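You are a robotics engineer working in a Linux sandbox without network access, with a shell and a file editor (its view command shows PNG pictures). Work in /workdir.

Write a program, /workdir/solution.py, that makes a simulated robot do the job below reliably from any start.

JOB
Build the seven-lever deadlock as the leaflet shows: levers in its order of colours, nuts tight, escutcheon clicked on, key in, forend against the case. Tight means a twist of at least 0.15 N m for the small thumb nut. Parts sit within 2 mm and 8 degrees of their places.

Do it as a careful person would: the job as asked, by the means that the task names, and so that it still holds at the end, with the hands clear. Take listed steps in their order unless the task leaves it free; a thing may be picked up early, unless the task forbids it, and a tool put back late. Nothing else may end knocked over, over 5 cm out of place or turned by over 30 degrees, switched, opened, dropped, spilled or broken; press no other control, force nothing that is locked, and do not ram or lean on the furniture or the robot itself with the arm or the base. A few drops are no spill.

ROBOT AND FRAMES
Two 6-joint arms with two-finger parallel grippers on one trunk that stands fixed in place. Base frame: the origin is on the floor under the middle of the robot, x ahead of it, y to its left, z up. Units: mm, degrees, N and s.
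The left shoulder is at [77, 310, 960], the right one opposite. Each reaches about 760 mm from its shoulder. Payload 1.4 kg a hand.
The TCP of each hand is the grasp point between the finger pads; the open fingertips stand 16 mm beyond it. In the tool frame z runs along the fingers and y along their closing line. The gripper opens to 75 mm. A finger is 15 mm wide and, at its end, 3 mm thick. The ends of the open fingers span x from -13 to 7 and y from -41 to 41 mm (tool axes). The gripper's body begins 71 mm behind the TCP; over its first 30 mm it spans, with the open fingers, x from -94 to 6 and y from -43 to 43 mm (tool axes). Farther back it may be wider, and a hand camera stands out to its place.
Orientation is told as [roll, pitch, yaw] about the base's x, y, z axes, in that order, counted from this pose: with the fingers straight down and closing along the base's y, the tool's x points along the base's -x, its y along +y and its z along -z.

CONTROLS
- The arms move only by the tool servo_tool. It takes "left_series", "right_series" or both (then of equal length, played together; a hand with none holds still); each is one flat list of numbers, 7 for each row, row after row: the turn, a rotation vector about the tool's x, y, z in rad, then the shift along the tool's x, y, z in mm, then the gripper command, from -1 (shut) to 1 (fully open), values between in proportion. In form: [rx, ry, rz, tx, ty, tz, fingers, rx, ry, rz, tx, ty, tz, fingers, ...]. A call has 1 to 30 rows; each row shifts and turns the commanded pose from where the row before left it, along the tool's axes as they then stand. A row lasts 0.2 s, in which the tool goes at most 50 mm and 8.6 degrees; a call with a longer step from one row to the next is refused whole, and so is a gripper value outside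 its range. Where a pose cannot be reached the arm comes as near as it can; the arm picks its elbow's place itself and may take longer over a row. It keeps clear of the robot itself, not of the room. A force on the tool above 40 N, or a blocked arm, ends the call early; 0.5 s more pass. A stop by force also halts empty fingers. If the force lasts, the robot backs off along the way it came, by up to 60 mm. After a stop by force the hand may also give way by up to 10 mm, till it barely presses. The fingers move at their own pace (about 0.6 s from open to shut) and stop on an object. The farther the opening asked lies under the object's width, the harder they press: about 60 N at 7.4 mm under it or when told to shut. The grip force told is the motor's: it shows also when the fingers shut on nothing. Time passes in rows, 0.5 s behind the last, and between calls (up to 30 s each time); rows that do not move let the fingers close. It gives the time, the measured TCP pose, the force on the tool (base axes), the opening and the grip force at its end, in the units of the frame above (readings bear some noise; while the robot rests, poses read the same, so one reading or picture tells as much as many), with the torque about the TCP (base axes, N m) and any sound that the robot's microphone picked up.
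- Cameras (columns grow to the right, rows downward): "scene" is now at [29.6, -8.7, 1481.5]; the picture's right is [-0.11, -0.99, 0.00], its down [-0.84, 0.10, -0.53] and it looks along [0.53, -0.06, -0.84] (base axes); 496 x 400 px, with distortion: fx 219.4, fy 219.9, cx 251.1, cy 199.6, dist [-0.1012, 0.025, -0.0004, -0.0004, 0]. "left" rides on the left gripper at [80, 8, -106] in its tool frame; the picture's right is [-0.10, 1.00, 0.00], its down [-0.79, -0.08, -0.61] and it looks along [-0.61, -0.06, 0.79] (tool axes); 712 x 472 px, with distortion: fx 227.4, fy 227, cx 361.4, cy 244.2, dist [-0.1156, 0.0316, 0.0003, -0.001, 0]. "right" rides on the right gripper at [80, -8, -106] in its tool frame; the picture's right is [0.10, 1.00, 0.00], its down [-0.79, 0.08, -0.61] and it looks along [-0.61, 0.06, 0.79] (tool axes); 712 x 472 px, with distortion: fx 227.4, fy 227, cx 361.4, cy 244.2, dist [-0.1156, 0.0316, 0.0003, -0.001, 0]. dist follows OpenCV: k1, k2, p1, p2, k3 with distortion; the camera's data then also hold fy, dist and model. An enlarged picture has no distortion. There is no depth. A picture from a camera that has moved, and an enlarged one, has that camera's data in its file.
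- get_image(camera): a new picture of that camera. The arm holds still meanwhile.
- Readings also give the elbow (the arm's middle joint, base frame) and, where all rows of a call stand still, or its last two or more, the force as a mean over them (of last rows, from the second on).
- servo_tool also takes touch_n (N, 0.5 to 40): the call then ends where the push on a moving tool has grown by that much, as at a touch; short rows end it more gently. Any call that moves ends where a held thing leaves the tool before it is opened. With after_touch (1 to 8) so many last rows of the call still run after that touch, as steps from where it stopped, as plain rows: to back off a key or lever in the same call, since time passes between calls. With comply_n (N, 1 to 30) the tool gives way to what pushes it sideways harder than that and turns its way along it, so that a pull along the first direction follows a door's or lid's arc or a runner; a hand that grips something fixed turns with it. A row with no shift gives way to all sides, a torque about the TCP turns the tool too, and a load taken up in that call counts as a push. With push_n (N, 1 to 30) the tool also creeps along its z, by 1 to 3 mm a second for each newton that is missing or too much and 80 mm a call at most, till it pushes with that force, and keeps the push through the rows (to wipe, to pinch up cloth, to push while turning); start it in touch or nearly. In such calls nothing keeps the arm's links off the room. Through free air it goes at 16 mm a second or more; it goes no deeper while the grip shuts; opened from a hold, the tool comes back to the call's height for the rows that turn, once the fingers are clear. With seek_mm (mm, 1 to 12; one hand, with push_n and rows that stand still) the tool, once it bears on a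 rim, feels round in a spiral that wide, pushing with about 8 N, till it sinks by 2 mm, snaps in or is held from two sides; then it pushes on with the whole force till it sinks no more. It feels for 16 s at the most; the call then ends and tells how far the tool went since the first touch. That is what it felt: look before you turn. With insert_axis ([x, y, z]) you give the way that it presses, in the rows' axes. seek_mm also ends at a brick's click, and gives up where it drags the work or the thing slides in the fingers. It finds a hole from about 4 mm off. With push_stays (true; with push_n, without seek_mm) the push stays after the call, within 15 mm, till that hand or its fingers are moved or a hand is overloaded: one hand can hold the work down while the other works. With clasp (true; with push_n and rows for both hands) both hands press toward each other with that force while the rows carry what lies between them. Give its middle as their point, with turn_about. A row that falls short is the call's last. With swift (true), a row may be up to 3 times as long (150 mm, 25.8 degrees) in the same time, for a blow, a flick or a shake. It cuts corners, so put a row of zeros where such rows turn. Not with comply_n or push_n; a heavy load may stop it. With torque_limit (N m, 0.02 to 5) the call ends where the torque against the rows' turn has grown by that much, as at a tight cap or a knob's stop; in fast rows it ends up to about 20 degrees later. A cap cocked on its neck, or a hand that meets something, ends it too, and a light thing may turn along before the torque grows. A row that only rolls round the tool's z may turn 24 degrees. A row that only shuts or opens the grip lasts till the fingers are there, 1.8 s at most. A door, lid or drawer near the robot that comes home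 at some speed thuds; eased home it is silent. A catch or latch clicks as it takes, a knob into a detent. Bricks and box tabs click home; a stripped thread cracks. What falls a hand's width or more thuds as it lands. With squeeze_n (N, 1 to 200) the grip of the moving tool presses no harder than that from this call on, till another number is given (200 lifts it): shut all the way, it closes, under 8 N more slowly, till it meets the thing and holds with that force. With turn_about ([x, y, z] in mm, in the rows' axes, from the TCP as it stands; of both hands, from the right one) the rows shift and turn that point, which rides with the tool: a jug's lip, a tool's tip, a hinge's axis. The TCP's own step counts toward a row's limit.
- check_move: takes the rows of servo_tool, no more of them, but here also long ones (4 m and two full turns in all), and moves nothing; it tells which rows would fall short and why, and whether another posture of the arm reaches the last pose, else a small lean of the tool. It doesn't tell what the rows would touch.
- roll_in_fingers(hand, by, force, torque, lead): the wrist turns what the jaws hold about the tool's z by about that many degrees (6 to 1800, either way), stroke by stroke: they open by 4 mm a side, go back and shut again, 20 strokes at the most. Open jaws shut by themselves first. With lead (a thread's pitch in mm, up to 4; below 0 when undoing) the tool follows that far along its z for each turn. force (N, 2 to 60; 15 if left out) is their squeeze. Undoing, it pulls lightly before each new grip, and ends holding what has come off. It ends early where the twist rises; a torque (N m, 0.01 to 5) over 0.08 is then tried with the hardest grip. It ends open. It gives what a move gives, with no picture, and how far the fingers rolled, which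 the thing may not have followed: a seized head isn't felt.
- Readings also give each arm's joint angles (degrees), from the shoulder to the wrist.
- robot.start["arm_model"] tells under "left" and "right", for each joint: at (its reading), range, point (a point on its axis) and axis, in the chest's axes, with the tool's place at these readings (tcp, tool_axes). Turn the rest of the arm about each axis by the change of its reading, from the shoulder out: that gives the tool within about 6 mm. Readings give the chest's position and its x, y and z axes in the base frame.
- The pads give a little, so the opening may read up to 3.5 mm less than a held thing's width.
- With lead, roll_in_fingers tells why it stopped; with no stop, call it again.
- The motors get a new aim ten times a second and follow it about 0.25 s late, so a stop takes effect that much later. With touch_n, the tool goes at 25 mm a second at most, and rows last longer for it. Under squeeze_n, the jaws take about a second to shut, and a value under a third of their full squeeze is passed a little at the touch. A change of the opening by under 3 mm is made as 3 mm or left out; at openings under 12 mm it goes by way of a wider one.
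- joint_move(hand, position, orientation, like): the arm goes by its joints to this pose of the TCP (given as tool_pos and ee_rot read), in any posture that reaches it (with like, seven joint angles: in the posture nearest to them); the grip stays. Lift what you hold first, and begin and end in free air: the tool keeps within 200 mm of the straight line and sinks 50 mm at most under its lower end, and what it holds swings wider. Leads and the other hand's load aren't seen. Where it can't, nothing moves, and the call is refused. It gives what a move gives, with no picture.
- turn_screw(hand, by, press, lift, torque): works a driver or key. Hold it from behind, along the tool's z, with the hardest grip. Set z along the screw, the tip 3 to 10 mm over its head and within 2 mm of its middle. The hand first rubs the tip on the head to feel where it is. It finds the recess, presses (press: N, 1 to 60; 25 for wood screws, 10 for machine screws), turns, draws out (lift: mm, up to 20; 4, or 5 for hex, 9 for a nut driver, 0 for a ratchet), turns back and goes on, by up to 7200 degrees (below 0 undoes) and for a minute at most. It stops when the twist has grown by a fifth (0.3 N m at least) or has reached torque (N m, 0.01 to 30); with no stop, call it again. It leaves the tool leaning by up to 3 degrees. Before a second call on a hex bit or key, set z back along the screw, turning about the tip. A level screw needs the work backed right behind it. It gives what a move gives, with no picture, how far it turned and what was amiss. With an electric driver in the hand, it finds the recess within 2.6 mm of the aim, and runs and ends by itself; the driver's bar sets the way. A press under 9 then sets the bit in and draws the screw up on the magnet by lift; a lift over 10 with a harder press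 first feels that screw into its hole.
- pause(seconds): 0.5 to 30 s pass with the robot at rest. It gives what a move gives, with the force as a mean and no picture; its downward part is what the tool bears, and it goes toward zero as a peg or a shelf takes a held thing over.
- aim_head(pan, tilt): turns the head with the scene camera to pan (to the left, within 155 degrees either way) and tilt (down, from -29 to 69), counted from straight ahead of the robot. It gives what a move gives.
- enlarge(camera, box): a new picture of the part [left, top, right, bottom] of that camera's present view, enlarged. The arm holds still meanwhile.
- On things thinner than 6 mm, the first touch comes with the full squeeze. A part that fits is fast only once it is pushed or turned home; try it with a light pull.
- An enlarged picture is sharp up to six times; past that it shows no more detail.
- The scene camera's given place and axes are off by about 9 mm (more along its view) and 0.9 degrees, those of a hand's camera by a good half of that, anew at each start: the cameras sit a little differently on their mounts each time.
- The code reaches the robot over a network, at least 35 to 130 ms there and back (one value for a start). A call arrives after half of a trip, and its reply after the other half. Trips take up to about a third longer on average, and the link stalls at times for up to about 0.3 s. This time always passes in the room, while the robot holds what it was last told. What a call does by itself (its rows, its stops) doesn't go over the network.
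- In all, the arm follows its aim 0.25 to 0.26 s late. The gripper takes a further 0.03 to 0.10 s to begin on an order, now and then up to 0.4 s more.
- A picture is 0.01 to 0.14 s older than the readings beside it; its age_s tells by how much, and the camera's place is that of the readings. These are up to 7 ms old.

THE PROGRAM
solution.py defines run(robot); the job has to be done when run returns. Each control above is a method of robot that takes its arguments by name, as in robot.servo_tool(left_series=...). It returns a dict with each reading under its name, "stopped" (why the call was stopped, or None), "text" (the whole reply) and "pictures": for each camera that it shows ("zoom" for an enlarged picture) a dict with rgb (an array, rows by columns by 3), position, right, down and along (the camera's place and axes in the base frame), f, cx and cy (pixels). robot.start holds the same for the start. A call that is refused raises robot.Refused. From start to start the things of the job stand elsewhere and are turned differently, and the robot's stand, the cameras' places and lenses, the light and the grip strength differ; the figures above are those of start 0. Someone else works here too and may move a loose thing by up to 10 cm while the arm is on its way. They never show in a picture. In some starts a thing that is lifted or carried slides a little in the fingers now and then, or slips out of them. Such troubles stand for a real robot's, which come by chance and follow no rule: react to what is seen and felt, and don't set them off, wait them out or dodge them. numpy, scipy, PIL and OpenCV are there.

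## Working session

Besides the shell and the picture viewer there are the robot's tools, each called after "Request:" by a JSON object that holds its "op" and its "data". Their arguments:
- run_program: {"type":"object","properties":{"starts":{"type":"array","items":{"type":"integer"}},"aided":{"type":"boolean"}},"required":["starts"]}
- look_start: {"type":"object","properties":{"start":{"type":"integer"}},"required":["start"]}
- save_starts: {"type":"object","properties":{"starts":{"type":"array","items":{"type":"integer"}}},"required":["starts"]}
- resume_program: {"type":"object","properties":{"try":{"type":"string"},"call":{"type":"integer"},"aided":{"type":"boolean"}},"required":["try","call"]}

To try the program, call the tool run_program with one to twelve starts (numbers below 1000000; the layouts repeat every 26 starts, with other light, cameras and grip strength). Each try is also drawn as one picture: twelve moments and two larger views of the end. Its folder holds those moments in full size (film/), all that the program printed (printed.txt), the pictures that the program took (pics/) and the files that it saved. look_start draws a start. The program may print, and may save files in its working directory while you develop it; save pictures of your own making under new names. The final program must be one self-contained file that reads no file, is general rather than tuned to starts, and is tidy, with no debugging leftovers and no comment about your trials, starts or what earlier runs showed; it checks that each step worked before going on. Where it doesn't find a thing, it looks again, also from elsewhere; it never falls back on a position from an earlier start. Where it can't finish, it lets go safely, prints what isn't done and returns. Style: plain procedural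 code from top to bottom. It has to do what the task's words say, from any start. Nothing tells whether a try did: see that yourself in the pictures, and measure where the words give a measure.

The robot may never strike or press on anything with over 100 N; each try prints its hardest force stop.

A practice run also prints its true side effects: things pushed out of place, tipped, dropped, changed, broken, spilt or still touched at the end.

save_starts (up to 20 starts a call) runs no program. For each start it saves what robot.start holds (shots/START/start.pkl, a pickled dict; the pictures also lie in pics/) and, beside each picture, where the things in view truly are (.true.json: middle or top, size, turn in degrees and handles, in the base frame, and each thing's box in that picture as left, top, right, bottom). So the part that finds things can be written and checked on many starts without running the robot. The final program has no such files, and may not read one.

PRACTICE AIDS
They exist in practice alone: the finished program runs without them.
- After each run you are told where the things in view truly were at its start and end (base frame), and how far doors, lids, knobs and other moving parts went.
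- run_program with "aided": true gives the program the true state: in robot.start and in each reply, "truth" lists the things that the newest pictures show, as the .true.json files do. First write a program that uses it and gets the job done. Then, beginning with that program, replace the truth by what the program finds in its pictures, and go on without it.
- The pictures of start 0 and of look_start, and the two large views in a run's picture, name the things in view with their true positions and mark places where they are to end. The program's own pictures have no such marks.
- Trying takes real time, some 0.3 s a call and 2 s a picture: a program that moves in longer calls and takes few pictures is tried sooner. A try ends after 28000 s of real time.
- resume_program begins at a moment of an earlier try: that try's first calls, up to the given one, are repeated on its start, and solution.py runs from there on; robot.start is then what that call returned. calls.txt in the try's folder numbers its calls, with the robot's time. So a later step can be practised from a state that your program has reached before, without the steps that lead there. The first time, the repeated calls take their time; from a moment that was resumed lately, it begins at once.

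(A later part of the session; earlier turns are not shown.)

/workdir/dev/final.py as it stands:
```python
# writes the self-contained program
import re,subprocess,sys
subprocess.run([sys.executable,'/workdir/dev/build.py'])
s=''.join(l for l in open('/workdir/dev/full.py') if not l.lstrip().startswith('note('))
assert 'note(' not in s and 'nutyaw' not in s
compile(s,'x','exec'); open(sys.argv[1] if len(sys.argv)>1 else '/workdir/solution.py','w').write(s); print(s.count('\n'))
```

```bash
cd /workdir/dev; python3 final.py; cp /workdir/solution.py final_068_candidate.py; wc -l /workdir/solution.py; cat fit.py
```

```text
2460 lines
2429
2429 /workdir/solution.py
from grasp import *

# ---------------------------------------------------------------- putting parts in
# For each kind: where the fingertips push it home, their opening, the part's axis that they close along, and the force.
PUSHES = {
    "guide": ((0, 0, 22.5), 8, 0, 6),
    "slide": ((8, 0, TAIL), 0, 1, 6),
    "lever": ((-6, 0, LEVER), 0, 1, 6),
    "cover": ((0, 8, COVER), 0, 1, 6),
    "escutcheon": ((0, 0, 12), 11, 0, 30),
    "key": ((0, 0, 70), 0, 1, 5),
    "forend": ((2, 0, 28), 0, 1, 6),
}


def off_seat(thing):
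    """How far the held part is from its seat along the way in, and its greatest miss across that way."""
    own = corners(thing.shape, np.eye(4))[:4] * (0.7, 0.7, 1) if thing.kind != "nut" else np.zeros((1, 3))
    miss = apply(held_pose(), own) - apply(thing.seat, own)
    along = miss @ way_in(thing)
    return along.mean(), np.linalg.norm(miss - np.outer(along, way_in(thing)), axis=1).max()


def hand_for(thing, distance):
    """The hand's pose that has the held part so far from its seat."""
    return shifted(thing.seat, way_in(thing) * distance) @ inv(S.in_hand)


def post_watcher(side):
    """Takes the other hand to where its camera sees the held part from the side, well clear of the hand that holds it."""
    other, maps = "left" if side == "right" else "right", height_maps()
    mount = S.arms[other].mount
    spots = apply(held_pose(), surface(S.held.shape["quads"], 5.0))
    middle, options = spots.mean(0), []
    around = middle + np.mgrid[-50:51:25, -50:51:25, -40:41:20].reshape(3, -1).T
    quads, own = screens({"name": other, "pose": np.eye(4)}, near(middle)), apply(inv(mount), fingers(75)["quads"])
    for x, y, z in product(range(220, 601, 60), middle[1] + SIGN[other] * np.array([280, 340]), TABLE + np.array([140, 200, 260])):
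        for aside, lean in product((-30, -15, 0, 15, 30), (-40, -25, -10)):
            T = tool_pose((x, y, z), np.degrees(np.arctan2(middle[1] - y, middle[0] - x)) + aside, lean)
            C = inv(T @ mount)
            _, down, depth = apply(C, middle)
            if down < 0.2 * depth and abs(y) < 520 and reach_cost(other, [T]) + trunk_cost(other, T, 75) < 2:
                if hidden(apply(C, around), own).mean() < 0.03 and hand_room(maps, T, 75, "wide") > 40:
                    a, b = (P[:3, 3] - middle for P in (T @ mount, camera(side)))
                    shown = 1 - hidden(apply(C, spots), apply(C, quads)).mean()
                    options.append((shown * np.linalg.norm(np.cross(a, b)) / (a @ a), T))
    if options:
        note("watch", other, len(options), max(options, key=lambda option: option[0]))
        S.arms[other].opening, S.watching = 75.0, other
        go_over(other, max(options, key=lambda option: option[0])[1], 30)


def sight_held():
    """Measures where the hand and its part truly are; False where the pictures do not tell."""
    views = [look_at_lock(side) for side in (S.working, S.watching) if side]
    return bool(views[0] and find_in_hand([view for view in views if view]))


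def peck(side, thing, aim, depth):
    """Brings the held part up to its way in, always from the same side, and on to depth before aim; gives the arm's miss."""
    def at(distance):
        return inverse(side, shifted(aim, way_in(thing) * distance) @ inv(S.in_hand))

    start, entry = at(thing.clear + 4.5), at(thing.clear)
    aside = np.where(start - entry < -0.05, -1, 1) * (0.4, 0, 0, 0, 0.3, 1.0)
    goals = [start + aside * s for s in (0, 0.5, 1, 1, 0.5, 0, 0)]
    glide(side, goals + [at(d) for d in np.linspace(thing.clear + 4.5, depth, 8)[1:]], free=False)
    return held_pose()


def feed_in(side, thing, goal):
    """Tries the held part at its way in till it enters, each time where the tries so far make that likeliest."""
    lead, turn, way = np.zeros(3), 0.0, way_in(thing)
    across = np.delete(thing.seat[:3, :3], 0 if thing.kind == "forend" else 2, 1)
    sight = across.T @ (thing.seat - camera(side))[:3, 3]
    sight /= np.linalg.norm(sight)
    places = np.mgrid[-3:3.1:0.2, -3:3.1:0.2].reshape(2, -1).T
    odds = np.exp(-np.hypot(places @ sight / (0.6 if S.watching else 1.2), places @ (sight[1], -sight[0]) / 0.4))
    unseen, top = 0, height_maps()["tight"]
    for k in range(14 if S.watching else 7):
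        if headroom(top, bulk(hand_for(thing, thing.clear - 6), S.width)) < -4:
            return False
        place = thing.seat[:3, 3] + across @ places[odds.argmax()]
        depth = max(thing.clear - 6, goal - 1.5 if goal > 2.5 else -4) if k else thing.clear + 2
        P = peck(side, thing, pose(place + lead, rot(way * turn) @ thing.seat[:3, :3]), depth)
        miss = P[:3, 3] - place
        gain = 0.8 if k < 3 else 0.5
        lead = np.clip(lead - gain * (miss - way * (miss @ way if k else depth)), -6, 6)
        turn = np.clip(turn - gain * rotvec(P[:3, :3] @ thing.seat[:3, :3].T) @ way, -3, 3)
        unseen = 0 if sight_held() else unseen + 1
        distance, miss = off_seat(thing)
        note("peck", k, distance - thing.clear, inv(thing.seat) @ held_pose())
        if unseen == 3 or miss > 12:
            return False
        if k and distance < thing.clear - 1.4 and miss < 4:
            return True
        if k and distance > thing.clear + 1.2:
            lead -= way
        elif k:
            stalled = across.T @ (held_pose() - thing.seat)[:3, 3]
            odds *= 1 - 0.85 * np.exp(-((places - stalled) ** 2).sum(1) / (0.4 if thing.kind == "escutcheon" else 0.7))
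            odds *= np.exp(0.3 / k ** 2 * (thing.clear - distance) * (places @ sight))
    return False


def wiggle(side, thing, start, end, radius):
    """Takes the held part from start to end along its way in, circling and twisting a little so that it finds its fit."""
    rows = 28 if radius else 6
    across = np.delete(thing.seat[:3, :3], 0 if thing.kind == "forend" else 2, 1)
    stop = thing.seat[:3, 0] * 3.0 * (thing.kind == "slide")
    goals = []
    for k in range(1, rows + 1):
        size = radius * min(k / 22, (rows - k) / 3, 1)
        centre = thing.seat[:3, 3] + stop + way_in(thing) * (start + (end - start) * min(k / 5, 1))
        P = pose(centre + size * across @ (np.cos(k * 0.9), np.sin(k * 0.9)), rot(way_in(thing) * 0.6 * size * np.sin(k * 0.55)) @ thing.seat[:3, :3])
        goals.append(inverse(side, P @ inv(S.in_hand)))
    return glide(side, goals, free=False)


def sink(side, thing, goal):
    """Lowers the held part under a light push till it is no farther than goal from its seat; False where it sticks."""
    stalls, after = 0, off_seat(thing)[0]
    while after > goal + 1.2:
        if stalls and after < goal + (3.5 if thing.kind == "lever" else 2):
            break
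        if stalls == 3:
            return False
        before = after
        wiggle(side, thing, before, max(before - 9, goal - (1 if thing.kind in SHORT else 4)), (0, 3, 6)[stalls])
        after = off_seat(thing)[0]
        note("sink", stalls, before, after, off_seat(thing)[1], S.now[side + "_wrist_force"])
        stalls = 0 if after < before - 4 else stalls + 1
    return True


def press(side, force, point):
    """Leans on what the hand touches at the point with a force (N), then eases off."""
    start, load = hand(side), load_angles(side, force, point)
    goal = inverse(side, shifted(start, 3 * force / np.linalg.norm(force)))
    if glide(side, [goal] * 20, False, np.outer(np.r_[np.linspace(0, 1, 17), 1, 1, 1], load)):
        note("press", force, S.now[side + "_wrist_force"], (hand(side) - start)[:3, 3], S.clicks)
        glide(side, [goal] * 8, False, np.outer(1 - eased(8), load))


def push_home(thing, distance, harder=0.0):
    """Pushes a part that is so far from its seat home with the fingertips; gives the hand that did it."""
    spot, opening, axis, force = PUSHES[thing.kind]
    way = -way_in(thing)
    point = apply(thing.seat, spot) - distance * way
    maps, options = height_maps(thing), []
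    for side in SIGN:
        for yaw in yaw_of(thing.seat) + np.arange(0, 360, 15):
            for lean in LEANS:
                T = tool_pose((0, 0, 0), yaw, lean)
                tips = apply(T, both_sides(FINGER_POINTS, opening))
                tips = tips[tips[:, 2] < tips[:, 2].min() + 14]
                first = tips[tips @ way > (tips @ way).max() - 0.3].mean(0)
                T = shifted(T, point - first - 6 * way)
                end = shifted(T, way * (distance + 6))
                cost = reach_cost(side, (T, shifted(T, (0, 0, 25)), end))
                if cost < np.inf and first[2] < tips[:, 2].min() + 5 and min(hand_room(maps, P, opening, "tight") for P in (T, end)) > -0.5:
                    askew = np.linalg.norm(np.cross(T[:3, 1], thing.seat[:3, axis]))
                    options.append((cost + lean_cost(lean) + 3 * askew + 2 * (side != S.working), side, T))
    if not options:
        raise Stuck(f"no fingertip reaches the {thing.kind} to push it home")
    _, side, T = min(options, key=lambda option: option[0])
    note("push", side, T)
    S.arms[side].opening = float(opening)
    travel(side, shifted(T, (0, 0, 20)))
    look_at_lock(side)
    move(side, T, 4, within=1.2)
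    glide(side, line(side, T, shifted(T, way * (distance + 6)), 1.5), free=False)
    press(side, (force + harder) * way, point)
    move(side, T, 3)
    move(side, shifted(T, (0, 0, 30)), 5)
    return side


def lever_missing(view, lever):
    """Whether the topmost lever on the pivot lies below this one's seat."""
    seat, hide = inv(view["pose"]) @ lever.seat, screens(view, [t for t in near(lever.seat[:3, 3]) if t.kind != "lever"])
    fits = [refine(view, lever.shape, T, T, (0.2, 0.2, 2, 0.3, 0.3, 3), hide, (4, 2.5, 1.5, 1)) for T in (seat, seat @ flat(z=-LEVER))]
    return (inv(seat) @ max(fits, key=lambda fit: fit[1])[0])[2, 3] < -1.5


def measure_seated(side, thing):
    """Looks at a part in the lock; gives its pose in its seat's frame, or None where it does not show there."""
    set_jaws(side, 75)
    view = look_at_lock(side, thing)
    if view is None:
        return None
    guess, hide = inv(view["pose"]) @ thing.seat, screens(view, near(thing.seat[:3, 3], thing))
    starts = [guess @ pose(inv(thing.seat)[:3, :3] @ way_in(thing) * d) for d in np.arange(0, thing.clear + 3, 2.5)]
    starts += [guess @ pose(R=rot((*tilt, 0))) for tilt in product((-2, 0, 2), repeat=2) if thing.kind == "key"]
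    fits = [refine(view, looks(thing), T, T, (2, 2, 2, 1, 1, 1.5), hide, (4, 2.5, 1.5, 1)) for T in starts]
    T, score = max(fits, key=lambda fit: fit[1] + 0.05 * (fit is fits[0]))
    note("seated", thing, score, fits[0][1], inv(guess) @ T)
    found = inv(guess) @ T
    if thing.kind == "lever" and found[2, 3] < 0 and lever_missing(view, thing):
        return None
    return found if score > (0.33 if thing.kind in ("cover", "key") else 0.44) else None


def look_again(thing):
    """Measures a part in the lock from other sides; gives the hand and what measure_seated gives."""
    maps, tried = height_maps(), [joints(S.working)]
    options = [(side, q) for side in SIGN for q in viewpoints(side, thing.seat[:3, 3], maps, 85)]
    for _ in range(min(2, len(options))):
        side, q = max(options, key=lambda option: min(abs(option[1][5] - seen[5]) for seen in tried) + 100 * (option[0] == S.working))
        tried.append(q)
        travel(side, forward(side, q))
        found = measure_seated(side, thing)
        if found is not None:
            return side, found
    return S.working, None


def see_home(side, thing, clicks):
    """Checks that a part that was let go sits in its place, and pushes it where it does not; False where it has to be taken again."""
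    for pushes in range(4):
        found = measure_seated(side, thing)
        if found is None:
            side, found = look_again(thing)
        if found is None:
            find_again(thing)
            return False
        thing.pose, thing.perched = thing.seat @ found, True
        high = (thing.pose - thing.seat)[:3, 3] @ way_in(thing)
        aside = np.linalg.norm((thing.pose - thing.seat)[:3, 3] - high * way_in(thing))
        fast = thing.kind != "escutcheon" or S.clicks > clicks and pushes > 0
        if thing.kind == "nut":
            return high < 10 and aside < 3
        if aside > 3 or pushes == 3:
            break
        if high < 1.7 and gap(thing.pose, thing.seat)[1] < 4.5 and fast:
            return True
        side = push_home(thing, max(high, 0), 3 * pushes)
    return aside < 3 and high < 2.4 and fast


def put_in(side, thing, width):
    """Takes the held part to its seat and lets it go there; False where it does not go in."""
    maps = height_maps()
    travel(side, shifted(hand_for(thing, thing.clear + 4), (0, 0, 6)))
    for attempt in range(4 if thing.kind in ON_EDGE else 3):
        if not S.watching and (attempt or thing.kind in ("escutcheon", *ON_EDGE)):
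            post_watcher(side)
        sight_held()
        goal = 5.0 if thing.kind == "nut" else SHORT.get(thing.kind) or release_height(maps, hand_for(thing, 0), width)
        if feed_in(side, thing, goal) and sink(side, thing, goal):
            note("before release", goal, off_seat(thing))
            let_go(side, maps, thing.clear - 2.8 - off_seat(thing)[0], BACK_OFF * (thing.kind == "key" and width > 5))
            return True
        move(side, shifted(hand(side), way_in(thing) * (thing.clear + 5 - off_seat(thing)[0])), 3)
    return False


def after_slip(side, thing):
    """Takes the empty hand clear; True where the part fell right at its seat, else it is looked for."""
    thing.pose, S.held = held_pose(), None
    note("SLIPPED", thing, thing.pose)
    glide(side, [joints(side)], free=False)
    set_jaws(side, S.width + 4)
    move(side, shifted(hand(side), (0, 0, 35)), 4)
    if np.linalg.norm((thing.pose - thing.seat)[:2, 3]) < (12 if thing.kind == "forend" else 5):
        return True
    find_again(thing)
    return False


def install(thing):
    """Fetches a part and puts it in, by way of the bare top where it has to be turned over or taken anew."""
    failures = nudges = 0
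    for _ in range(24):
        plan = plan_for(thing)
        if plan is None:
            nudges += 1
            if nudges > 5:
                raise Stuck(f"no hand can take the {thing.kind} to its place")
            if thing.stand is None:
                nudge(thing)
            find_again(thing)
            continue
        side, clicks = plan.side, S.clicks
        note("plan", thing, side, plan.grip.pose, plan.here, plan.there, plan.opening, plan.spot)
        try:
            if not pick(thing, plan):
                continue
            if plan.spot is not None:
                set_down(side, plan.spot)
                continue
            thing.seat = plan.seat
            if not put_in(side, thing, plan.grip.width):
                failures += 1
                if failures == 3:
                    raise Stuck(f"the {thing.kind} does not go in")
                set_down(side)
                continue
            if thing.kind in SHORT:
                side = push_home(thing, SHORT[thing.kind])
        except Slipped:
            if not after_slip(side, thing):
                continue
        if see_home(side, thing, clicks):
            thing.pose, thing.built = shifted(thing.seat, (0, 0, 5.0 * (thing.kind == "nut"))), True
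            return
    raise Stuck(f"the {thing.kind} cannot be taken")


# ---------------------------------------------------------------- the nuts
STROKE_STEP = 7.5


def stroke_for(nut):
    """The arm, and the poses of its best clockwise stroke round a nut at its seat."""
    maps, best = height_maps(nut), (-np.inf, None, None)
    for side in SIGN:
        for lean in LEANS:
            poses = [pose(nut.seat[:3, 3]) @ grip_pose(yaw, lean, 0, 0, 3) for yaw in np.arange(180, -181, -STROKE_STEP)]
            costs = [reach_cost(side, (T, shifted(T, (0, 0, 20)))) if hand_room(maps, T, 36, "near") > 1 else np.inf for T in poses]
            for count in range(4, 26):
                for k in range(len(poses) - count + 1):
                    worth = count - 3 * max(costs[k:k + count]) - 2 * lean_cost(lean) + 3 * (side == S.working)
                    if worth > best[0]:
                        best = (worth, side, poses[k:k + count])
    if best[1] is None:
        raise Stuck("no hand can turn the nut")
    return best[1:]


def nut_height(side, nut):
    """Measures how far a nut on its stud stands above its seat."""
    view = look_at_lock(side)
    if view:
        starts = [inv(view["pose"]) @ shifted(nut.seat, (0, 0, z)) for z in np.arange(0, 12, 1.5)]
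        hide = screens(view, of_kind("escutcheon"))
        fits = [refine(view, nut.shape, T, T, (0.3, 0.3, 0.01, 0.5, 0.5, 1.5), hide, (3, 2, 1.5, 1)) for T in starts]
        T = max(fits, key=lambda fit: fit[1])[0]
        note("nut", [round(f[1], 2) for f in fits])
        nut.pose = flat(*nut.seat[:2, 3], (view["pose"] @ T)[2, 3])
    return nut.pose[2, 3] - nut.seat[2, 3]


def run_down(side, nut, stroke):
    """Turns a nut down with a grip so light that it slips when the nut seats; False where the nut does not get there."""
    span = STROKE_STEP * (len(stroke) - 1)
    heights, spare, patience = [], 850.0, int(1800 / span)
    while spare > 0:
        heights.append(nut_height(side, nut))
        note("height", heights[-1], nutyaw())
        height = np.median(heights[-3:])
        if height < 1.5:
            spare -= span
        elif len(heights) > patience + 2 and np.median(heights[-patience - 3:-patience]) - height < 0.8:
            return False
        poses = [shifted(T, (0, 0, max(height - 0.5, 0))) for T in stroke]
        move(side, poses[0], 3, within=2.0)
        set_jaws(side, 0, 12)
        glide(side, [inverse(side, shifted(T, (0, 0, -2))) for T in poses], free=False)
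        set_jaws(side, 36)
        glide(side, [inverse(side, T) for T in poses[::-1]])
    return True


def nip_up(side, nut, stroke):
    """Turns a seated nut on with the hardest grip, till it holds the wrist back through a quarter turn, or for a whole turn."""
    centre, span = pose(nut.seat[:3, 3]), min(STROKE_STEP * (len(stroke) - 1), 45)
    held_back = 0.0
    for _ in range(int(540 / span)):
        look_at_lock(side)
        move(side, stroke[0], 3, within=1.0)
        set_jaws(side, 0)
        start = hand(side)
        arc = [inverse(side, centre @ flat(yaw=-a) @ inv(centre) @ start) for a in np.linspace(0, span, 16)]
        glide(side, arc, free=False)
        lag, twist = span + yaw_of(hand(side) @ inv(start)), S.now[side + "_moment"][2]
        note("nip", lag, twist, S.now[side + "_opening"], nutyaw())
        held_back += span * (S.now[side + "_opening"] > 17) * (1 if lag > 0.7 or twist > 0.15 else 0.25)
        glide(side, [joints(side)] * 2, free=False)
        set_jaws(side, 36)
        if held_back >= 90:
            return True
        glide(side, arc[::-3])
    return False


def tighten(nut):
    side, stroke = stroke_for(nut)
    note("stroke", side, len(stroke), stroke[0])
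    S.arms[side].opening = 36.0
    travel(side, shifted(stroke[0], (0, 0, 22)))
    tight = run_down(side, nut, stroke) and nip_up(side, nut, stroke)
    move(side, shifted(hand(side), (0, 0, 25)), 5)
    if not tight:
        raise Stuck("a nut does not come tight")
```

```bash
cd /workdir/dev; cat look.py
```

```text
from scipy.optimize import least_squares, linear_sum_assignment
from plan import *

# ---------------------------------------------------------------- finding things
# A thing has a kind, a pose, a shape, and a stand (a shape in its frame) while it rests on one.
TOP = flat(500, -10, TABLE)
TOP_HALF = (330, 570)
FINGER_REACH = 1.3    # mm by which the fingers reach beyond their fitted outline
ON_EDGE = ("key", "forend")    # parts that stand on edge, and show only that edge to the hand that holds them
# How a part may be tilted that leans on something.
TILTS = [(0, 0), *product([0], (-15, 15, -30, 30)), *product((-22, 22, -42, 42), [0]), *product((-20, 20), repeat=2)]
KIT = {"case": 1, "key": 1, "forend": 1, "cover": 1, "slide": 1, "lever": 7, "guide": 1, "escutcheon": 1, "nut": 2}


def stitch(pics, f):
    """Joins enlarged pictures of one camera into one."""
    low = np.min([-np.array([p["cx"], p["cy"]]) / p["f"] for p in pics], 0) * f
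    high = np.max([(np.array(p["rgb"].shape[1::-1]) - (p["cx"], p["cy"])) / p["f"] for p in pics], 0) * f
    size = tuple(int(n) for n in high - low)
    total, weight = np.zeros((*size[::-1], 3), np.float32), np.zeros(size[::-1], np.float32)
    for p in pics:
        k = f / p["f"]
        M = np.array([[k, 0, -k * p["cx"] - low[0]], [0, k, -k * p["cy"] - low[1]]])
        fade = np.outer(*[np.minimum(np.arange(n), np.arange(n)[::-1]).clip(0, 20) for n in p["rgb"].shape[:2]])
        fade = cv2.warpAffine(fade.astype(np.float32), M, size) + 1e-4
        total += fade[..., None] * cv2.warpAffine(p["rgb"], M, size, flags=cv2.INTER_CUBIC, borderMode=cv2.BORDER_REPLICATE)
        weight += fade
    return {**pics[0], "rgb": (total / weight[..., None]).round().astype(np.uint8), "f": f, "cx": -low[0], "cy": -low[1]}


def top_view():
    """The whole work top in one sharp view from the scene camera."""
    lens = S.lenses["scene"]
    rim = apply(TOP, [(x * TOP_HALF[0], y * TOP_HALF[1], z) for x in (-1, 1) for y in (-1, 0, 1) for z in (0, 40)])
    uv = np.clip(lens_pixels("scene", apply(inv(S.head), rim)), 0, lens["size"])
    tile = lens["size"] * max(lens["f"] / 1250, 1 / 6)
    low, high = uv.min(0), uv.max(0) - tile
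    xs, ys = (np.linspace(a, b, int(np.ceil((b - a) / t / 0.92)) + 1) for a, b, t in zip(low, high, tile))
    pics = [enlarge("scene", np.array([x, y]), np.array([x, y]) + tile) for y in ys for x in xs]
    return {**make_view(stitch(pics, 1300.0)), "pose": S.head, "name": "scene"}


def lay_flat(C, thing, T, z):
    """The level pose at height z that shows to the camera at C as T (camera frame) does."""
    W = C @ T
    mid = corners(looks(thing), np.eye(4)).mean(0) * (thing.kind != "leaflet")
    origin, seen = C[:3, 3], apply(W, mid)
    level = pose(R=W[:3, :3]) if thing.kind == "leaflet" else flat(yaw=yaw_of(W))
    return shifted(level, origin + (seen - origin) * (z + mid[2] - origin[2]) / (seen[2] - origin[2]) - apply(level, mid))


def face_colour(view, T, spots):
    """The median log colour at spots of a face with pose T (camera frame)."""
    uv = np.clip(np.round(pixels(view, apply(T, spots))).astype(int), 0, view["size"] - 1)
    return np.log(np.median(view["rgb"][uv[:, 1], uv[:, 0]], 0) + 8.0)


def lever_colour(view, lever):
    """A lever's colour in a view of the scene camera, from the part of it that the robot does not hide."""
    spots = np.array([(x, y, LEVER) for x in (-18, -15, -12, -8, -4, 0, 24, 27) for y in (-5, -2, 2, 5)])
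    C = inv(view["pose"])
    shown = ~hidden(apply(C, apply(lever.pose, spots) - (6, 0, 0)), apply(C, ROBOT["quads"]))
    return face_colour(view, C @ lever.pose, spots[shown] if shown.any() else spots[:4])


def colour_gaps(some, others):
    d = np.array(some)[:, None] - np.array(others)
    light = d.mean(2, keepdims=True)
    return ((d - light) ** 2).sum(2) + 0.2 * light[..., 0] ** 2


def overlap(a, b):
    """Whether two things would take the same room on the top."""
    hulls = [cv2.convexHull(corners(t.shape, t.pose)[:, :2].astype(np.float32)) for t in (a, b)]
    return cv2.intersectConvexConvex(*hulls)[0] > 0.25 * min(cv2.contourArea(h) for h in hulls)


def fit_cut(view, lever, T, spread, hide):
    """Gives a lever that shows at T the belly and gate that fit it best; gives that fit."""
    fit, lever.shape = max(((refine(view, s, T, T, spread, hide, (2.5, 1.5, 1)), s) for s in CUTS), key=lambda fit: fit[0][1])
    return fit


def sightings(view, kind, centre, half, count):
    """Things of a kind that may lie in the view as they were laid out, within half of centre, each with its score."""
    C = inv(view["pose"])
    height, stand = STANDS.get(kind, (0.0, None))
    yaw, turn = (0, 0) if kind == "nut" else (-90, 30) if kind == "case" else (-90, 90) if stand and kind != "lever" else (0, 180)
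    found, sway, hide = [], 0.7 if view["name"] == "scene" else 2, apply(C, ROBOT["quads"])
    spread = (sway, sway, 3, 5, 5, 6)
    for guess in scan(view, placed(MARKS[kind], flat(yaw=yaw)), C @ flat(*centre[:2], TABLE + height), half, turn, count=count):
        thing = SimpleNamespace(kind=kind, shape=SHAPES[kind], stand=stand, built=kind == "case", sure=False, perched=False, missed=[])
        shape = stand if kind == "cover" else looks(thing)
        thing.seen, thing.score = search(view, shape, guess @ flat(yaw=yaw), 4, 0, spread, hide, 1)
        if kind == "lever" and 0.35 < thing.score < 0.6:
            thing.seen, thing.score = fit_cut(view, thing, thing.seen, spread, hide)
        thing.pose = thing.home = lay_flat(view["pose"], thing, thing.seen, TABLE + height)
        found.append(thing)
    return found


def pick_out(view, found, count, known):
    """The best of the sightings that are neither hidden by known things nor in their place."""
    chosen = []
    for thing in sorted(found, key=lambda t: -t.score):
        if len(chosen) == count or thing.score < 0.5:
            break
        middle = apply(thing.seen, corners(thing.shape, np.eye(4)).mean(0, keepdims=True))
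        behind = thing.kind != "case" and hidden(middle, screens(view, known + chosen))[0]
        if not behind and not any(overlap(thing, other) for other in known + chosen if other.kind != "leaflet"):
            chosen.append(thing)
    return chosen


def screens(view, things):
    """The faces of the things, of the empty stands, of the robot and of the hands that are out, in the view's frame."""
    quads = [shape["quads"] for shape in (ROBOT, *S.stands)] + [apply(t.pose, looks(t)["quads"]) for t in things]
    quads += [apply(hand(side), fingers(S.now[side + "_opening"])["quads"]) for side in (S.working, S.watching) if side]
    if S.working not in (view["name"], None):
        quads.append(apply(hand(S.working), BODY["quads"]))
    return apply(inv(view["pose"]), np.concatenate(quads))


def add_missing(view, centre, half):
    """Seeks the parts that are still missing between the known things in a view, and levers also beside the known ones."""
    bare = blanked(view, screens(view, S.things))
    for kind, count in KIT.items():
        if len(of_kind(kind)) < count:
            found = sightings(bare, kind, centre, half, 15)
            for lever, aside in product(of_kind("lever"), (-58, 58) if kind == "lever" and view["name"] == "scene" else ()):
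                found += sightings(bare, kind, apply(lever.pose, (0, aside, 0)), 12, 3)
            S.things += pick_out(view, found, count - len(of_kind(kind)), S.things)


def survey():
    """Finds the case and all parts; gives the picture that shows them."""
    view = top_view()
    for kind, count in KIT.items():
        found = sightings(view, kind, TOP[:3, 3], TOP_HALF, 10 + 3 * count)
        S.things += pick_out(view, found, count, S.things)
    add_missing(view, TOP[:3, 3], TOP_HALF)
    return {key: view[key] for key in ("rgb", "size", "f", "c")}


def find_sheet(view):
    """The pose (camera frame) and score of the bright four-cornered sheet that has the leaflet's panels."""
    grey = cv2.GaussianBlur(view["rgb"].min(2), (0, 0), 0.7)
    K = np.array([[view["f"], 0, view["c"][0]], [0, view["f"], view["c"][1]], [0, 0, 1]])
    fits = [(np.eye(4), 0.0)]
    for level in range(60, 250, 8):
        for contour in cv2.findContours(np.uint8(grey > level), cv2.RETR_EXTERNAL, cv2.CHAIN_APPROX_SIMPLE)[0]:
            hull = cv2.convexHull(contour, clockwise=True)
            quad = cv2.approxPolyDP(hull, 0.02 * cv2.arcLength(hull, True), True)[:, 0].astype(float)
            if len(quad) == 4 and cv2.contourArea(hull) > 0.04 * view["f"] ** 2:
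                quad = np.roll(quad, -np.argmax(quad[:, 1] - quad[:, 0]), 0)
                _, turn, shift = cv2.solvePnP(np.c_[SHEET, np.zeros(4)], quad, K, None, flags=cv2.SOLVEPNP_SQPNP)
                T = pose(shift.ravel(), rot(np.degrees(turn.ravel())))
                fits.append(refine(view, SHAPES["leaflet"], T, T, (5, 5, 5, 20, 20, 30), reaches=(3, 2, 1.5, 1)))
    return max(fits, key=lambda fit: fit[1])


def read_leaflet():
    """Finds the leaflet, and gives the colours that it shows for the seven levers, first to last."""
    region = [(x, y, z) for x in (450, 1050) for y in (-480, 480) for z in (TABLE, TABLE + 320)]
    for least in (0.3, 0.5):
        view = look("scene", np.array(region))
        T, score = find_sheet(view)
        if score < least:
            return None
        region = corners(SHAPES["leaflet"], view["pose"] @ T, 25)
    leaflet = SimpleNamespace(kind="leaflet", shape=SHAPES["leaflet"], stand=None, built=False, seen=T)
    leaflet.pose = lay_flat(view["pose"], leaflet, T, TABLE)
    S.things.append(leaflet)
    lever = np.array([(32.5 + k, 51.5 - 0.33 * k + d, 0) for k in range(-4, 3) for d in (-1, 0, 1)])
    return [face_colour(view, T, lever + (PANEL_X + PANEL_W * (k % 6), PANEL_Y + PANEL_H * (2 - k // 6), 0)) for k in range(2, 9)]


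def find_fingers(side):
    """Finds where the hand's camera sits, from its picture of the fingers."""
    arm = S.arms[side]
    poses = []
    for opening in (75, 45):
        shape = fingers(set_jaws(side, opening))
        view = look(side, apply(hand(side), [(x, y, z) for x in (-35, 15) for y in (-58, 58) for z in (-25, 25)]))
        fits = [search(view, shape, inv(arm.mount) @ flat(z=z), 25, 0, (0.4, 0.4, 0.4, 4, 4, 4)) for z in range(-15, 16, 5)]
        poses.append(max(fits, key=lambda fit: fit[1]))
    if min(score for _, score in poses) < 0.4:
        return False
    arm.mount = flat(z=-FINGER_REACH) @ inv(blend(poses[0][0], poses[1][0], 0.5))
    return True


def viewpoints(side, point, maps, distance=100.0):
    """Joint angles at which the hand's camera has the point in view from well above."""
    found = []
    for yaw in range(-120, 121, 20):
        for lean in (0, -20, -40):
            T = tool_pose(point, yaw, lean) @ flat(-15 + 0.7 * lean, 0, -distance)
            q = inverse(side, T)
            if joint_room(q) > 8 and hand_room(maps, T, 75, "wide") > 35:
                found.append(q)
    return found


def look_round(point, radius):
    """A hand camera's view of the top within radius of the point, or None where no hand can have one."""
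    maps = height_maps()
    for distance in (1.2 * radius, 1.2 * radius + 60, 1.2 * radius + 120):
        aim = np.array([np.clip(point[0], 250, 700), point[1], TABLE + 20])
        options = [(side, q) for side in SIGN for q in viewpoints(side, aim, maps, distance)]
        if options:
            cameras = [(forward(side, q) @ S.arms[side].mount)[:3, 3] for side, q in options]
            costs = [np.linalg.norm(C[:2] - (max(point[0], 230), point[1])) + 60 * (side != S.working) for C, (side, _) in zip(cameras, options)]
            side, q = options[int(np.argmin(costs))]
            S.arms[side].opening = 75.0
            travel(side, forward(side, q), 25)
            return look(side, corners(block(-radius, radius, -radius, radius, 0, 30), flat(*point[:2], TABLE)))
    return None


def adjust(sights, mounts, head):
    """Fits the joints' offsets, the cameras' poses and the landmarks' places to all sights of the landmarks."""
    marks = list({id(thing): thing for _, _, thing, _ in sights}.values())
    start = [t.pose for t in marks]

    def unpack(x):
        for k, (side, arm) in enumerate(S.arms.items()):
            arm.offset = arm.usual = x[9 * k:9 * k + 6]
            arm.mount = pose(R=rot(x[9 * k + 6:9 * k + 9])) @ mounts[side]
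        S.head = head @ pose(x[21:24], rot(x[18:21]))
        for thing, T, (dx, dy, yaw) in zip(marks, start, x[24:].reshape(-1, 3)):
            thing.pose = T @ flat(dx, dy, 0, yaw)

    def errors(x):
        unpack(x)
        out = [x[:24] / np.r_[np.tile([0.7, 1.5, 2, 3, 1.5, 3, 0.4, 0.4, 0.4], 2), [0.6] * 3, 5, 5, 9]]
        for name, q, thing, seen in sights:
            C = S.head if name == "scene" else forward(name, q + S.arms[name].offset) @ S.arms[name].mount
            a, b = (corners(looks(thing), T) for T in (seen, inv(C) @ thing.pose))
            across = (a[:, :2] / a[:, 2:] - b[:, :2] / b[:, 2:]) * a[:, 2].mean() / 1.5
            miss = np.r_[across.ravel(), (a - b)[:, 2].mean() * (name != "scene")]
            out.append(miss / (1 + (miss ** 2).mean() / 4) ** 0.25)
        return np.concatenate(out)

    fit = least_squares(errors, np.zeros(24 + 3 * len(marks)), method="lm")
    return errors(fit.x)


def calibration_tour(side):
    """Things to look at with a hand, each with the joint angles for it: the case from three sides, and parts far apart."""
    case, maps, tour = of_kind("case")[0], height_maps(), []
    options = viewpoints(side, apply(case.pose, (0, 0, 40)), maps)
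    for _ in range(min(3, len(options))):
        tour.append((case, max(options, key=lambda q: min([np.linalg.norm(q - seen) for _, seen in tour], default=-abs(q[5])))))
    parts = [(t, viewpoints(side, t.pose[:3, 3], maps)) for t in of_kind("lever", "key", "slide") if t.pose[1, 3] * SIGN[side] > -100]
    parts = [(t, min(options, key=lambda q: abs(q[5]))) for t, options in parts if options]
    for _ in range(min(2, len(parts))):
        tour.append(max(parts, key=lambda part: min([gap(part[0].pose, t.pose)[0] for t, _ in tour], default=0)))
    return tour


def match(shot):
    """The pose (camera frame) in which a shot's thing shows, or None."""
    side, thing = shot.side, shot.thing
    C = inv(forward(side, shot.q + S.arms[side].offset) @ S.arms[side].mount)
    tilts = [(0, 0, 0)] + [(a, b, 0) for a in (-4, 4) for b in (-4, 4)] * (thing.kind == "case")
    for tilt in tilts:
        for z in (0, -14, 14, -28, 28)[:5 if thing.kind == "case" else 3]:
            guess = C @ thing.pose @ pose((0, 0, z), rot(tilt))
            seen, score = search(shot.view, looks(thing), guess, 26 if thing.kind == "lever" else 50, 8, (3, 3, 3, 8, 8, 10), shot.hide, 2)
            if score > 0.52:
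                return seen
    return None


def calibrate():
    """Looks at the case and some parts with each hand, to learn where the hands and the scene camera truly are."""
< truncated lines 278-328 >
...hape["ends"])]]
    shapes += [placed(looks(t), t.pose) for t in S.things if t.stand is not None and t is not thing]
    marks = [(shape, pose(corners(shape, np.eye(4)).mean(0))) for shape in shapes]
    hide = screens(view, [])
    for shape, F in sorted(marks, key=lambda mark: np.linalg.norm(mark[1][:2, 3] - point[:2]))[:3]:
        shape, guess = placed(shape, inv(F)), inv(view["pose"]) @ F
        if shown_share(view, shape, guess, hide) > 0.6:
            fits = [search(view, shape, guess @ flat(z=z), 14, 0, (1, 1, 2, 6, 6, 6), hide, 2) for z in (-7, 0, 7)]
            T, score = max(fits, key=lambda fit: fit[1])
            note("bearings", score, inv(guess) @ T)
            if score > 0.5:
                view["pose"] = shifted(view["pose"], (F - view["pose"] @ T)[:3, 3])
                place_hand(view["name"], view["pose"] @ inv(S.arms[view["name"]].mount))
                return True
    return False


def float_of(thing, T, play):
    """How far a part that seems to be perched at T is above what it lies on, within play."""
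    return np.clip(hover(height_maps(thing)["tight"], apply(T, surface(thing.shape["quads"], 2.0))), -play, play)


def locate(side, thing):
    """Measures a loose thing's pose with a hand's camera; False where it is not there."""
    rest, sway = rest_of(thing), 5 if thing.perched else 0.5
    shape, L, spread = placed(looks(thing), rest), thing.pose @ inv(rest), (sway, sway, 4, 6, 6, 3)
    halves = (0, 180) if not thing.sure and thing.kind in ("guide", "escutcheon", "forend", "cover", "key") else (0,)
    for radius, turn, heights in ((9, 10, (0,)), (24, 20, (-7, 0, 7))):
        view = look(side, corners(shape, L, np.r_[1, 1, 0] * (40 if thing.perched else radius + 3)))
        play = 2 if thing.perched and take_bearings(view, thing, L[:3, 3]) else 10
        C, hide = inv(view["pose"]), screens(view, near(L[:3, 3], thing))
        turn *= thing.kind != "nut" or abs(rest[2, 2]) < 0.5
        fits = [max((search(view, shape, C @ L @ flat(z=z, yaw=yaw), radius, turn, spread, hide) for z in heights), key=lambda fit: fit[1])
                for yaw in halves]
        T, score = fits[int(fits[-1][1] > fits[0][1] + 0.1 * (thing.stand is not None))]
        if thing.kind == "lever" and not thing.sure and score > 0.35:
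            T, score = fit_cut(view, thing, T, spread, hide)
        note("locate", thing, [f[1] for f in fits], inv(L) @ view["pose"] @ T)
        if score > least_score(thing):
            break
    else:
        return False
    W = view["pose"] @ T
    if thing.perched:
        error = float_of(thing, W @ rest, play)
    else:
        W, error = flat(*W[:3, 3], yaw_of(W)), W[2, 3] - L[2, 3]
    place_hand(side, shifted(hand(side), (0, 0, -error)))
    thing.pose, thing.sure = shifted(W, (0, 0, -error)) @ rest, True
    return True


def search_views(last):
    """Views in which to look for a lost thing, each with the middle and half size of what it shows."""
    if last is not None:
        yield look_round(last, 90), last, 80
        park()
        yield top_view(), TOP[:3, 3], TOP_HALF
    spots = [np.array([x, y, TABLE]) for x in (230, 400, 570, 720) for y in range(-425, 426, 170)]
    for spot in spots if last is None else sorted(spots, key=lambda spot: np.linalg.norm(spot - last)):
        yield look_round(spot, 110), spot, 100


def find_missing():
    """Looks with the hands for the parts that the scene camera does not show."""
    views = search_views(None)
    while missing := [kind for kind, count in KIT.items() if len(of_kind(kind)) < count]:
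        view, centre, half = next(views, (None, None, None))
        if centre is None:
            raise Stuck(f"the {missing[0]} is nowhere to be seen")
        if view:
            add_missing(view, centre, half)


def lying_fits(view, thing, centre, half, tilts, guesses=()):
    """The poses in which a loose part may lie within half of centre, on the top or perched on something, the likeliest first."""
    C, maps, own = inv(view["pose"]), height_maps(thing, 6), surface(thing.shape["quads"], 3.0)
    top = maps["tight"]
    twins, leaflet = [C @ t.pose for t in of_kind(thing.kind) if t is not thing], of_kind("leaflet")[0]
    hide = np.concatenate([screens(view, []), 0.2 * apply(C @ leaflet.pose, block(-218, 218, -3, 305, -1, 0)["quads"])])
    around = centre + np.mgrid[-1:1:41j, -1:1:41j, 0:1].reshape(3, -1).T * np.r_[np.ones(2) * half + 30, 0]
    highest = min(heights_at(top, around).max(), TABLE + RIM + COVER)

    def misleads(W):
        """Whether the pose is that of another part of the kind, or shows a lever edge on, like any straight edge."""
        T = C @ W
        alike = [other for other in twins if thing.kind == "nut" or abs(T[:3, 0] @ other[:3, 0]) > 0.98]
        edge_on = thing.kind == "lever" and abs(T[:3, 2] @ T[:3, 3]) < 0.25 * np.linalg.norm(T[:3, 3])
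        return edge_on or any(np.linalg.norm(T[:3, 3] * other[2, 3] / T[2, 3] - other[:3, 3]) < 6 for other in alike)

    def covered(W, kind="tight"):
        return np.mean(heights_at(maps[kind], apply(W, own)) > TABLE)

    def fit(W, rest, may_perch=True):
        shape, L = placed(looks(thing), rest), C @ W @ inv(rest)
        for perched in {covered(W, "wide") > 0, covered(W) > 0.4} & {False, may_perch}:
            sway = 12 if perched else 1
            T, score = refine(view, shape, L, L, (sway, sway, 5, 5, 5, 6), hide)
            P, shown = view["pose"] @ T, len(outline(view, shape, T, hide)[0])
            borne = abs(hover(top, apply(P @ rest, own))) < 10 if perched else abs(P[2, 3] - TABLE) < 11 and tilt_of(P) < 6
            if borne and score > least_score(thing) and shown_share(view, shape, T, hide) > 0.5 and not misleads(P @ rest):
                even = 1 if thing.kind == "cover" else evenness(view, shape, T, screens(view, near(P[:3, 3], thing)))
                worth = (score - 0.2 - 0.03 * perched) * np.sqrt(even * shown * T[2, 3] / view["f"])
                if even > 0.4 and weakest_share(view, shape, T, hide) > 0.55 * score:
                    fits.append(SimpleNamespace(pose=P @ rest, score=score, perched=perched, worth=worth))

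    fits = []
    for W, z in product(guesses, (-5, 0, 5)):
        rest = rest_of(SimpleNamespace(kind=thing.kind, pose=W))
        for T in scan(view, placed(looks(thing), rest), C @ W @ inv(rest) @ flat(z=z), 12, 6, hide, 2):
            fit(view["pose"] @ T @ rest, rest)
    rests = RESTS[thing.kind][thing.kind == "key":None if thing.sure or thing.kind != "lever" else 1]
    bare = blanked(view, screens(view, [t for t in S.things if t is not thing]))
    for rest in rests:
        for T in scan(bare, placed(looks(thing), rest), C @ flat(*centre[:2], TABLE), half, 180):
            fit(view["pose"] @ T @ rest, rest, False)
    for rest, tilt in product(rests, tilts):
        Q, may_perch = pose(R=rot((*tilt, 0))) @ rest, thing.kind == "lever" or is_squat(thing, rest)
        for height in np.arange(TABLE + 8 * any(tilt), highest + 8 if may_perch else TABLE + 1, 20 if any(tilt) else 17):
            poses = [view["pose"] @ T @ Q for T in scan(view, placed(looks(thing), Q), C @ flat(*centre[:2], height), half, 180, count=12)]
            poses = [W for W in poses if abs(hover(top, apply(W, own))) < 14 or height == TABLE and covered(W) < 0.4]
            for W in [W for W in poses if not misleads(W)][:3]:
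                fit(W, rest, may_perch)
    if fits:
        W = max(fits, key=lambda found: found.worth).pose
        middle, rest = pose(middle_of(thing, W)), rest_of(SimpleNamespace(kind=thing.kind, pose=W))
        for tilt in product((-8, 0, 8), repeat=2) if covered(W, "wide") and is_squat(thing, rest) else ():
            fit(middle @ pose(R=rot((*tilt, 0))) @ inv(middle) @ W, rest)
    return sorted(fits, key=lambda found: -found.worth)


def look_closely(thing, T):
    """A close view of a part that may lie at T, from another side than the last view; None where no hand can have one."""
    maps, spots, options = height_maps(), apply(T, surface(thing.shape["quads"], 5.0)), []
    middle, other_eye = middle_of(thing, T), eye(S.working or "scene")[:3, 3]
    quads = np.concatenate([shape["quads"] for shape in (ROBOT, *S.stands, *[placed(looks(t), t.pose) for t in near(middle, thing)])])
    for side, distance in product(SIGN, (55, 90, 220)):
        for q in viewpoints(side, middle, maps, distance):
            C = forward(side, q) @ S.arms[side].mount
            P = apply(inv(C), spots)
            P = P[~hidden(P, apply(inv(C), quads))]
            if len(P) > 3 and trunk_cost(side, forward(side, q), 75) < np.inf:
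                a, b = (v / np.linalg.norm(v) for v in (C[:3, 3] - middle, other_eye - middle))
                area = cv2.contourArea(cv2.convexHull(np.float32(P[:, :2] / P[:, 2:]))) * (a[2] ** 3 if thing.kind == "cover" else 1)
                options.append((area * min(0.3 + np.linalg.norm(a - b), 0.8) * (1 + (side == S.working)), side, q))
    if not options:
        return None
    _, side, q = max(options, key=lambda option: option[0])
    S.arms[side].opening = 75.0
    travel(side, forward(side, q), 25)
    return look(side, corners(thing.shape, T, 30))


def confirm(thing, found):
    """Looks closely whether a lost part lies as it was found, and takes its pose where it does."""
    view, middle = look_closely(thing, found.pose), middle_of(thing, found.pose)
    if view is None:
        return False
    play = 2 if take_bearings(view, thing, middle) else 10
    fits = lying_fits(view, thing, middle, 20, TILTS[:1], [found.pose])
    if not fits or fits[0].perched:
        fits = sorted(fits + lying_fits(view, thing, middle, 20, TILTS[1:]), key=lambda fit: -fit.worth)
    note("confirm", thing, found.pose, [(f.score, f.worth, f.pose) for f in fits[:2]])
    agreed = fits and max(gap(fits[0].pose, found.pose)) < 12
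    if not fits or max(fits[0].score - 0.05, agreed * (fits[0].score + found.score) / 2) < least_score(thing) + 0.04:
        return False
    thing.pose, thing.perched, thing.missed = fits[0].pose, fits[0].perched, []
    if thing.perched:
        thing.pose = shifted(thing.pose, (0, 0, -float_of(thing, thing.pose, play)))
    else:
        put_level(thing)
    return True


def put_level(thing):
    """Takes it that a part lies level on the bare top."""
    L = thing.pose @ inv(rest_of(thing))
    thing.pose, thing.perched, thing.missed = flat(*L[:2, 3], TABLE, yaw_of(L)) @ rest_of(thing), False, []


def find_again(thing):
    """Looks for a part that is not where it was: round that place, on the whole top, then everywhere from close by."""
    last, tried = middle_of(thing), []
    if thing.stand is not None:
        S.stands.append(placed(thing.stand, thing.pose))
        thing.home, thing.stand = thing.pose, None

    def tries_left(found):
        return 1 + (found.score > least_score(thing) + 0.2) - sum(np.linalg.norm(middle_of(thing, found.pose) - p) < 12 for p in tried)

    for view, centre, half in search_views(last):
        if view and view["name"] != "scene":
            take_bearings(view, thing, centre)
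        for tilts, least in ((TILTS[:1], least_score(thing) + 0.1), (TILTS, 0)) if view else ():
            fits = lying_fits(view, thing, centre, half, tilts, [thing.home, thing.pose])
            note("lying", thing, [(f.score, f.worth, f.pose) for f in fits[:3]])
            for _ in range(2):
                fits = [found for found in fits if found.score > least and tries_left(found) > 0]
                if fits:
                    if confirm(thing, fits[0]):
                        note("found again", thing, thing.pose, thing.perched)
                        return
                    tried.append(middle_of(thing, fits[0].pose))
    raise Stuck(f"the {thing.kind} is nowhere to be seen")


def held_pose():
    return hand(S.working) @ S.in_hand


def lock_shape():
    """The case with all that is built into it and shows, in the case's frame."""
    frame = inv(of_kind("case")[0].pose)
    return join(*[placed(t.shape, frame @ t.pose) for t in S.things if t.built and t.kind != "cover"])


def look_at_lock(side, seated=None):
    """Finds where the hand truly is from a picture of the lock; gives the view, or None where the lock does not show."""
    case = of_kind("case")[0]
    points = corners(SHAPES["case"], case.pose, (4, -8, 0))
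    if S.held or seated:
        points = np.vstack([points, corners(S.held.shape, held_pose(), 6) if S.held else corners(seated.shape, seated.seat, 3)])
    view = look(side, points)
    hide = screens(view, [t for t in near(case.pose[:3, 3]) if not t.built])
    if S.held:
        hide = np.concatenate([hide, apply(inv(view["pose"]) @ held_pose(), looks(S.held)["quads"])])
    guess, shape, spread = inv(view["pose"]) @ case.pose, lock_shape(), (0.3, 0.3, 0.6, 4, 4, 3)
    T, score = max(refine(view, shape, guess, guess, spread, hide), search(view, shape, guess, 6, 0, spread, hide, 1), key=lambda fit: fit[1])
    for z in (0, -9, 9):
        if score < 0.42:
            T, score = max((T, score), search(view, shape, guess @ flat(z=z), 22, 3, (1.5, 1.5, 2, 6, 6, 6), hide), key=lambda fit: fit[1])
    note("lock", score, inv(guess) @ T)
    if score < 0.36:
        return None
    view["pose"] = case.pose @ inv(T)
    place_hand(side, view["pose"] @ inv(S.arms[side].mount))
    return view


def find_in_hand(views):
    """Measures how the held part sits in the fingers, where it may have slid; False where it does not show well enough."""
    guess, shape, H = held_pose(), looks(S.held), hand(S.working)
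    sights = [(view, inv(view["pose"]), screens(view, near(H[:3, 3]))) for view in views]
    turns = S.held.kind != "nut"
    spread = (1.5, 1.5, 1.5 if turns else 0.01, 2, 2, 2)

    def best(starts):
        return max((refine_in(sights, shape, P, P, spread) for P in starts), key=lambda fit: fit[1], default=(guess, 0.0))

    def scanned(P, radius, turn, count):
        view, C, hide = sights[0]
        return [] if S.held.kind in ON_EDGE else [view["pose"] @ T for T in scan(view, shape, C @ P, radius, turn * turns, hide, count)]

    T, score = best([guess])
    slid = [shifted(guess, 4 * H[:3, :3] @ (np.cos(a), 0, np.sin(a))) for a in np.arange(8) * np.pi / 4]
    other = best(slid + scanned(guess, 4, 4, 2))
    T, score = other if other[1] > score + 0.03 else (T, score)
    if score < (0.3 if S.held.kind == "cover" else 0.5):
        rolls = range(-12, 13, 6) if S.held.kind == "key" and S.width > 20 else (0,)
        swings = [rot((0, tilt, 0) + roll * S.in_hand[:3, 0]) for tilt in range(-21, 22, 7) for roll in rolls]
        tilted = [H @ pose((0, 0, 12 + z), swing) @ flat(z=-12) @ S.in_hand for swing in swings for z in (-3, 0, 3)]
        other = best([Q for P in tilted for Q in scanned(P, 7, 6, 1) or [P]])
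        T, score = other if other[1] > score + 0.1 else (T, score)
    note("in hand", S.held, score, inv(guess) @ T)
    if score > 0.33:
        S.in_hand = inv(H) @ T
    return score > 0.33
```

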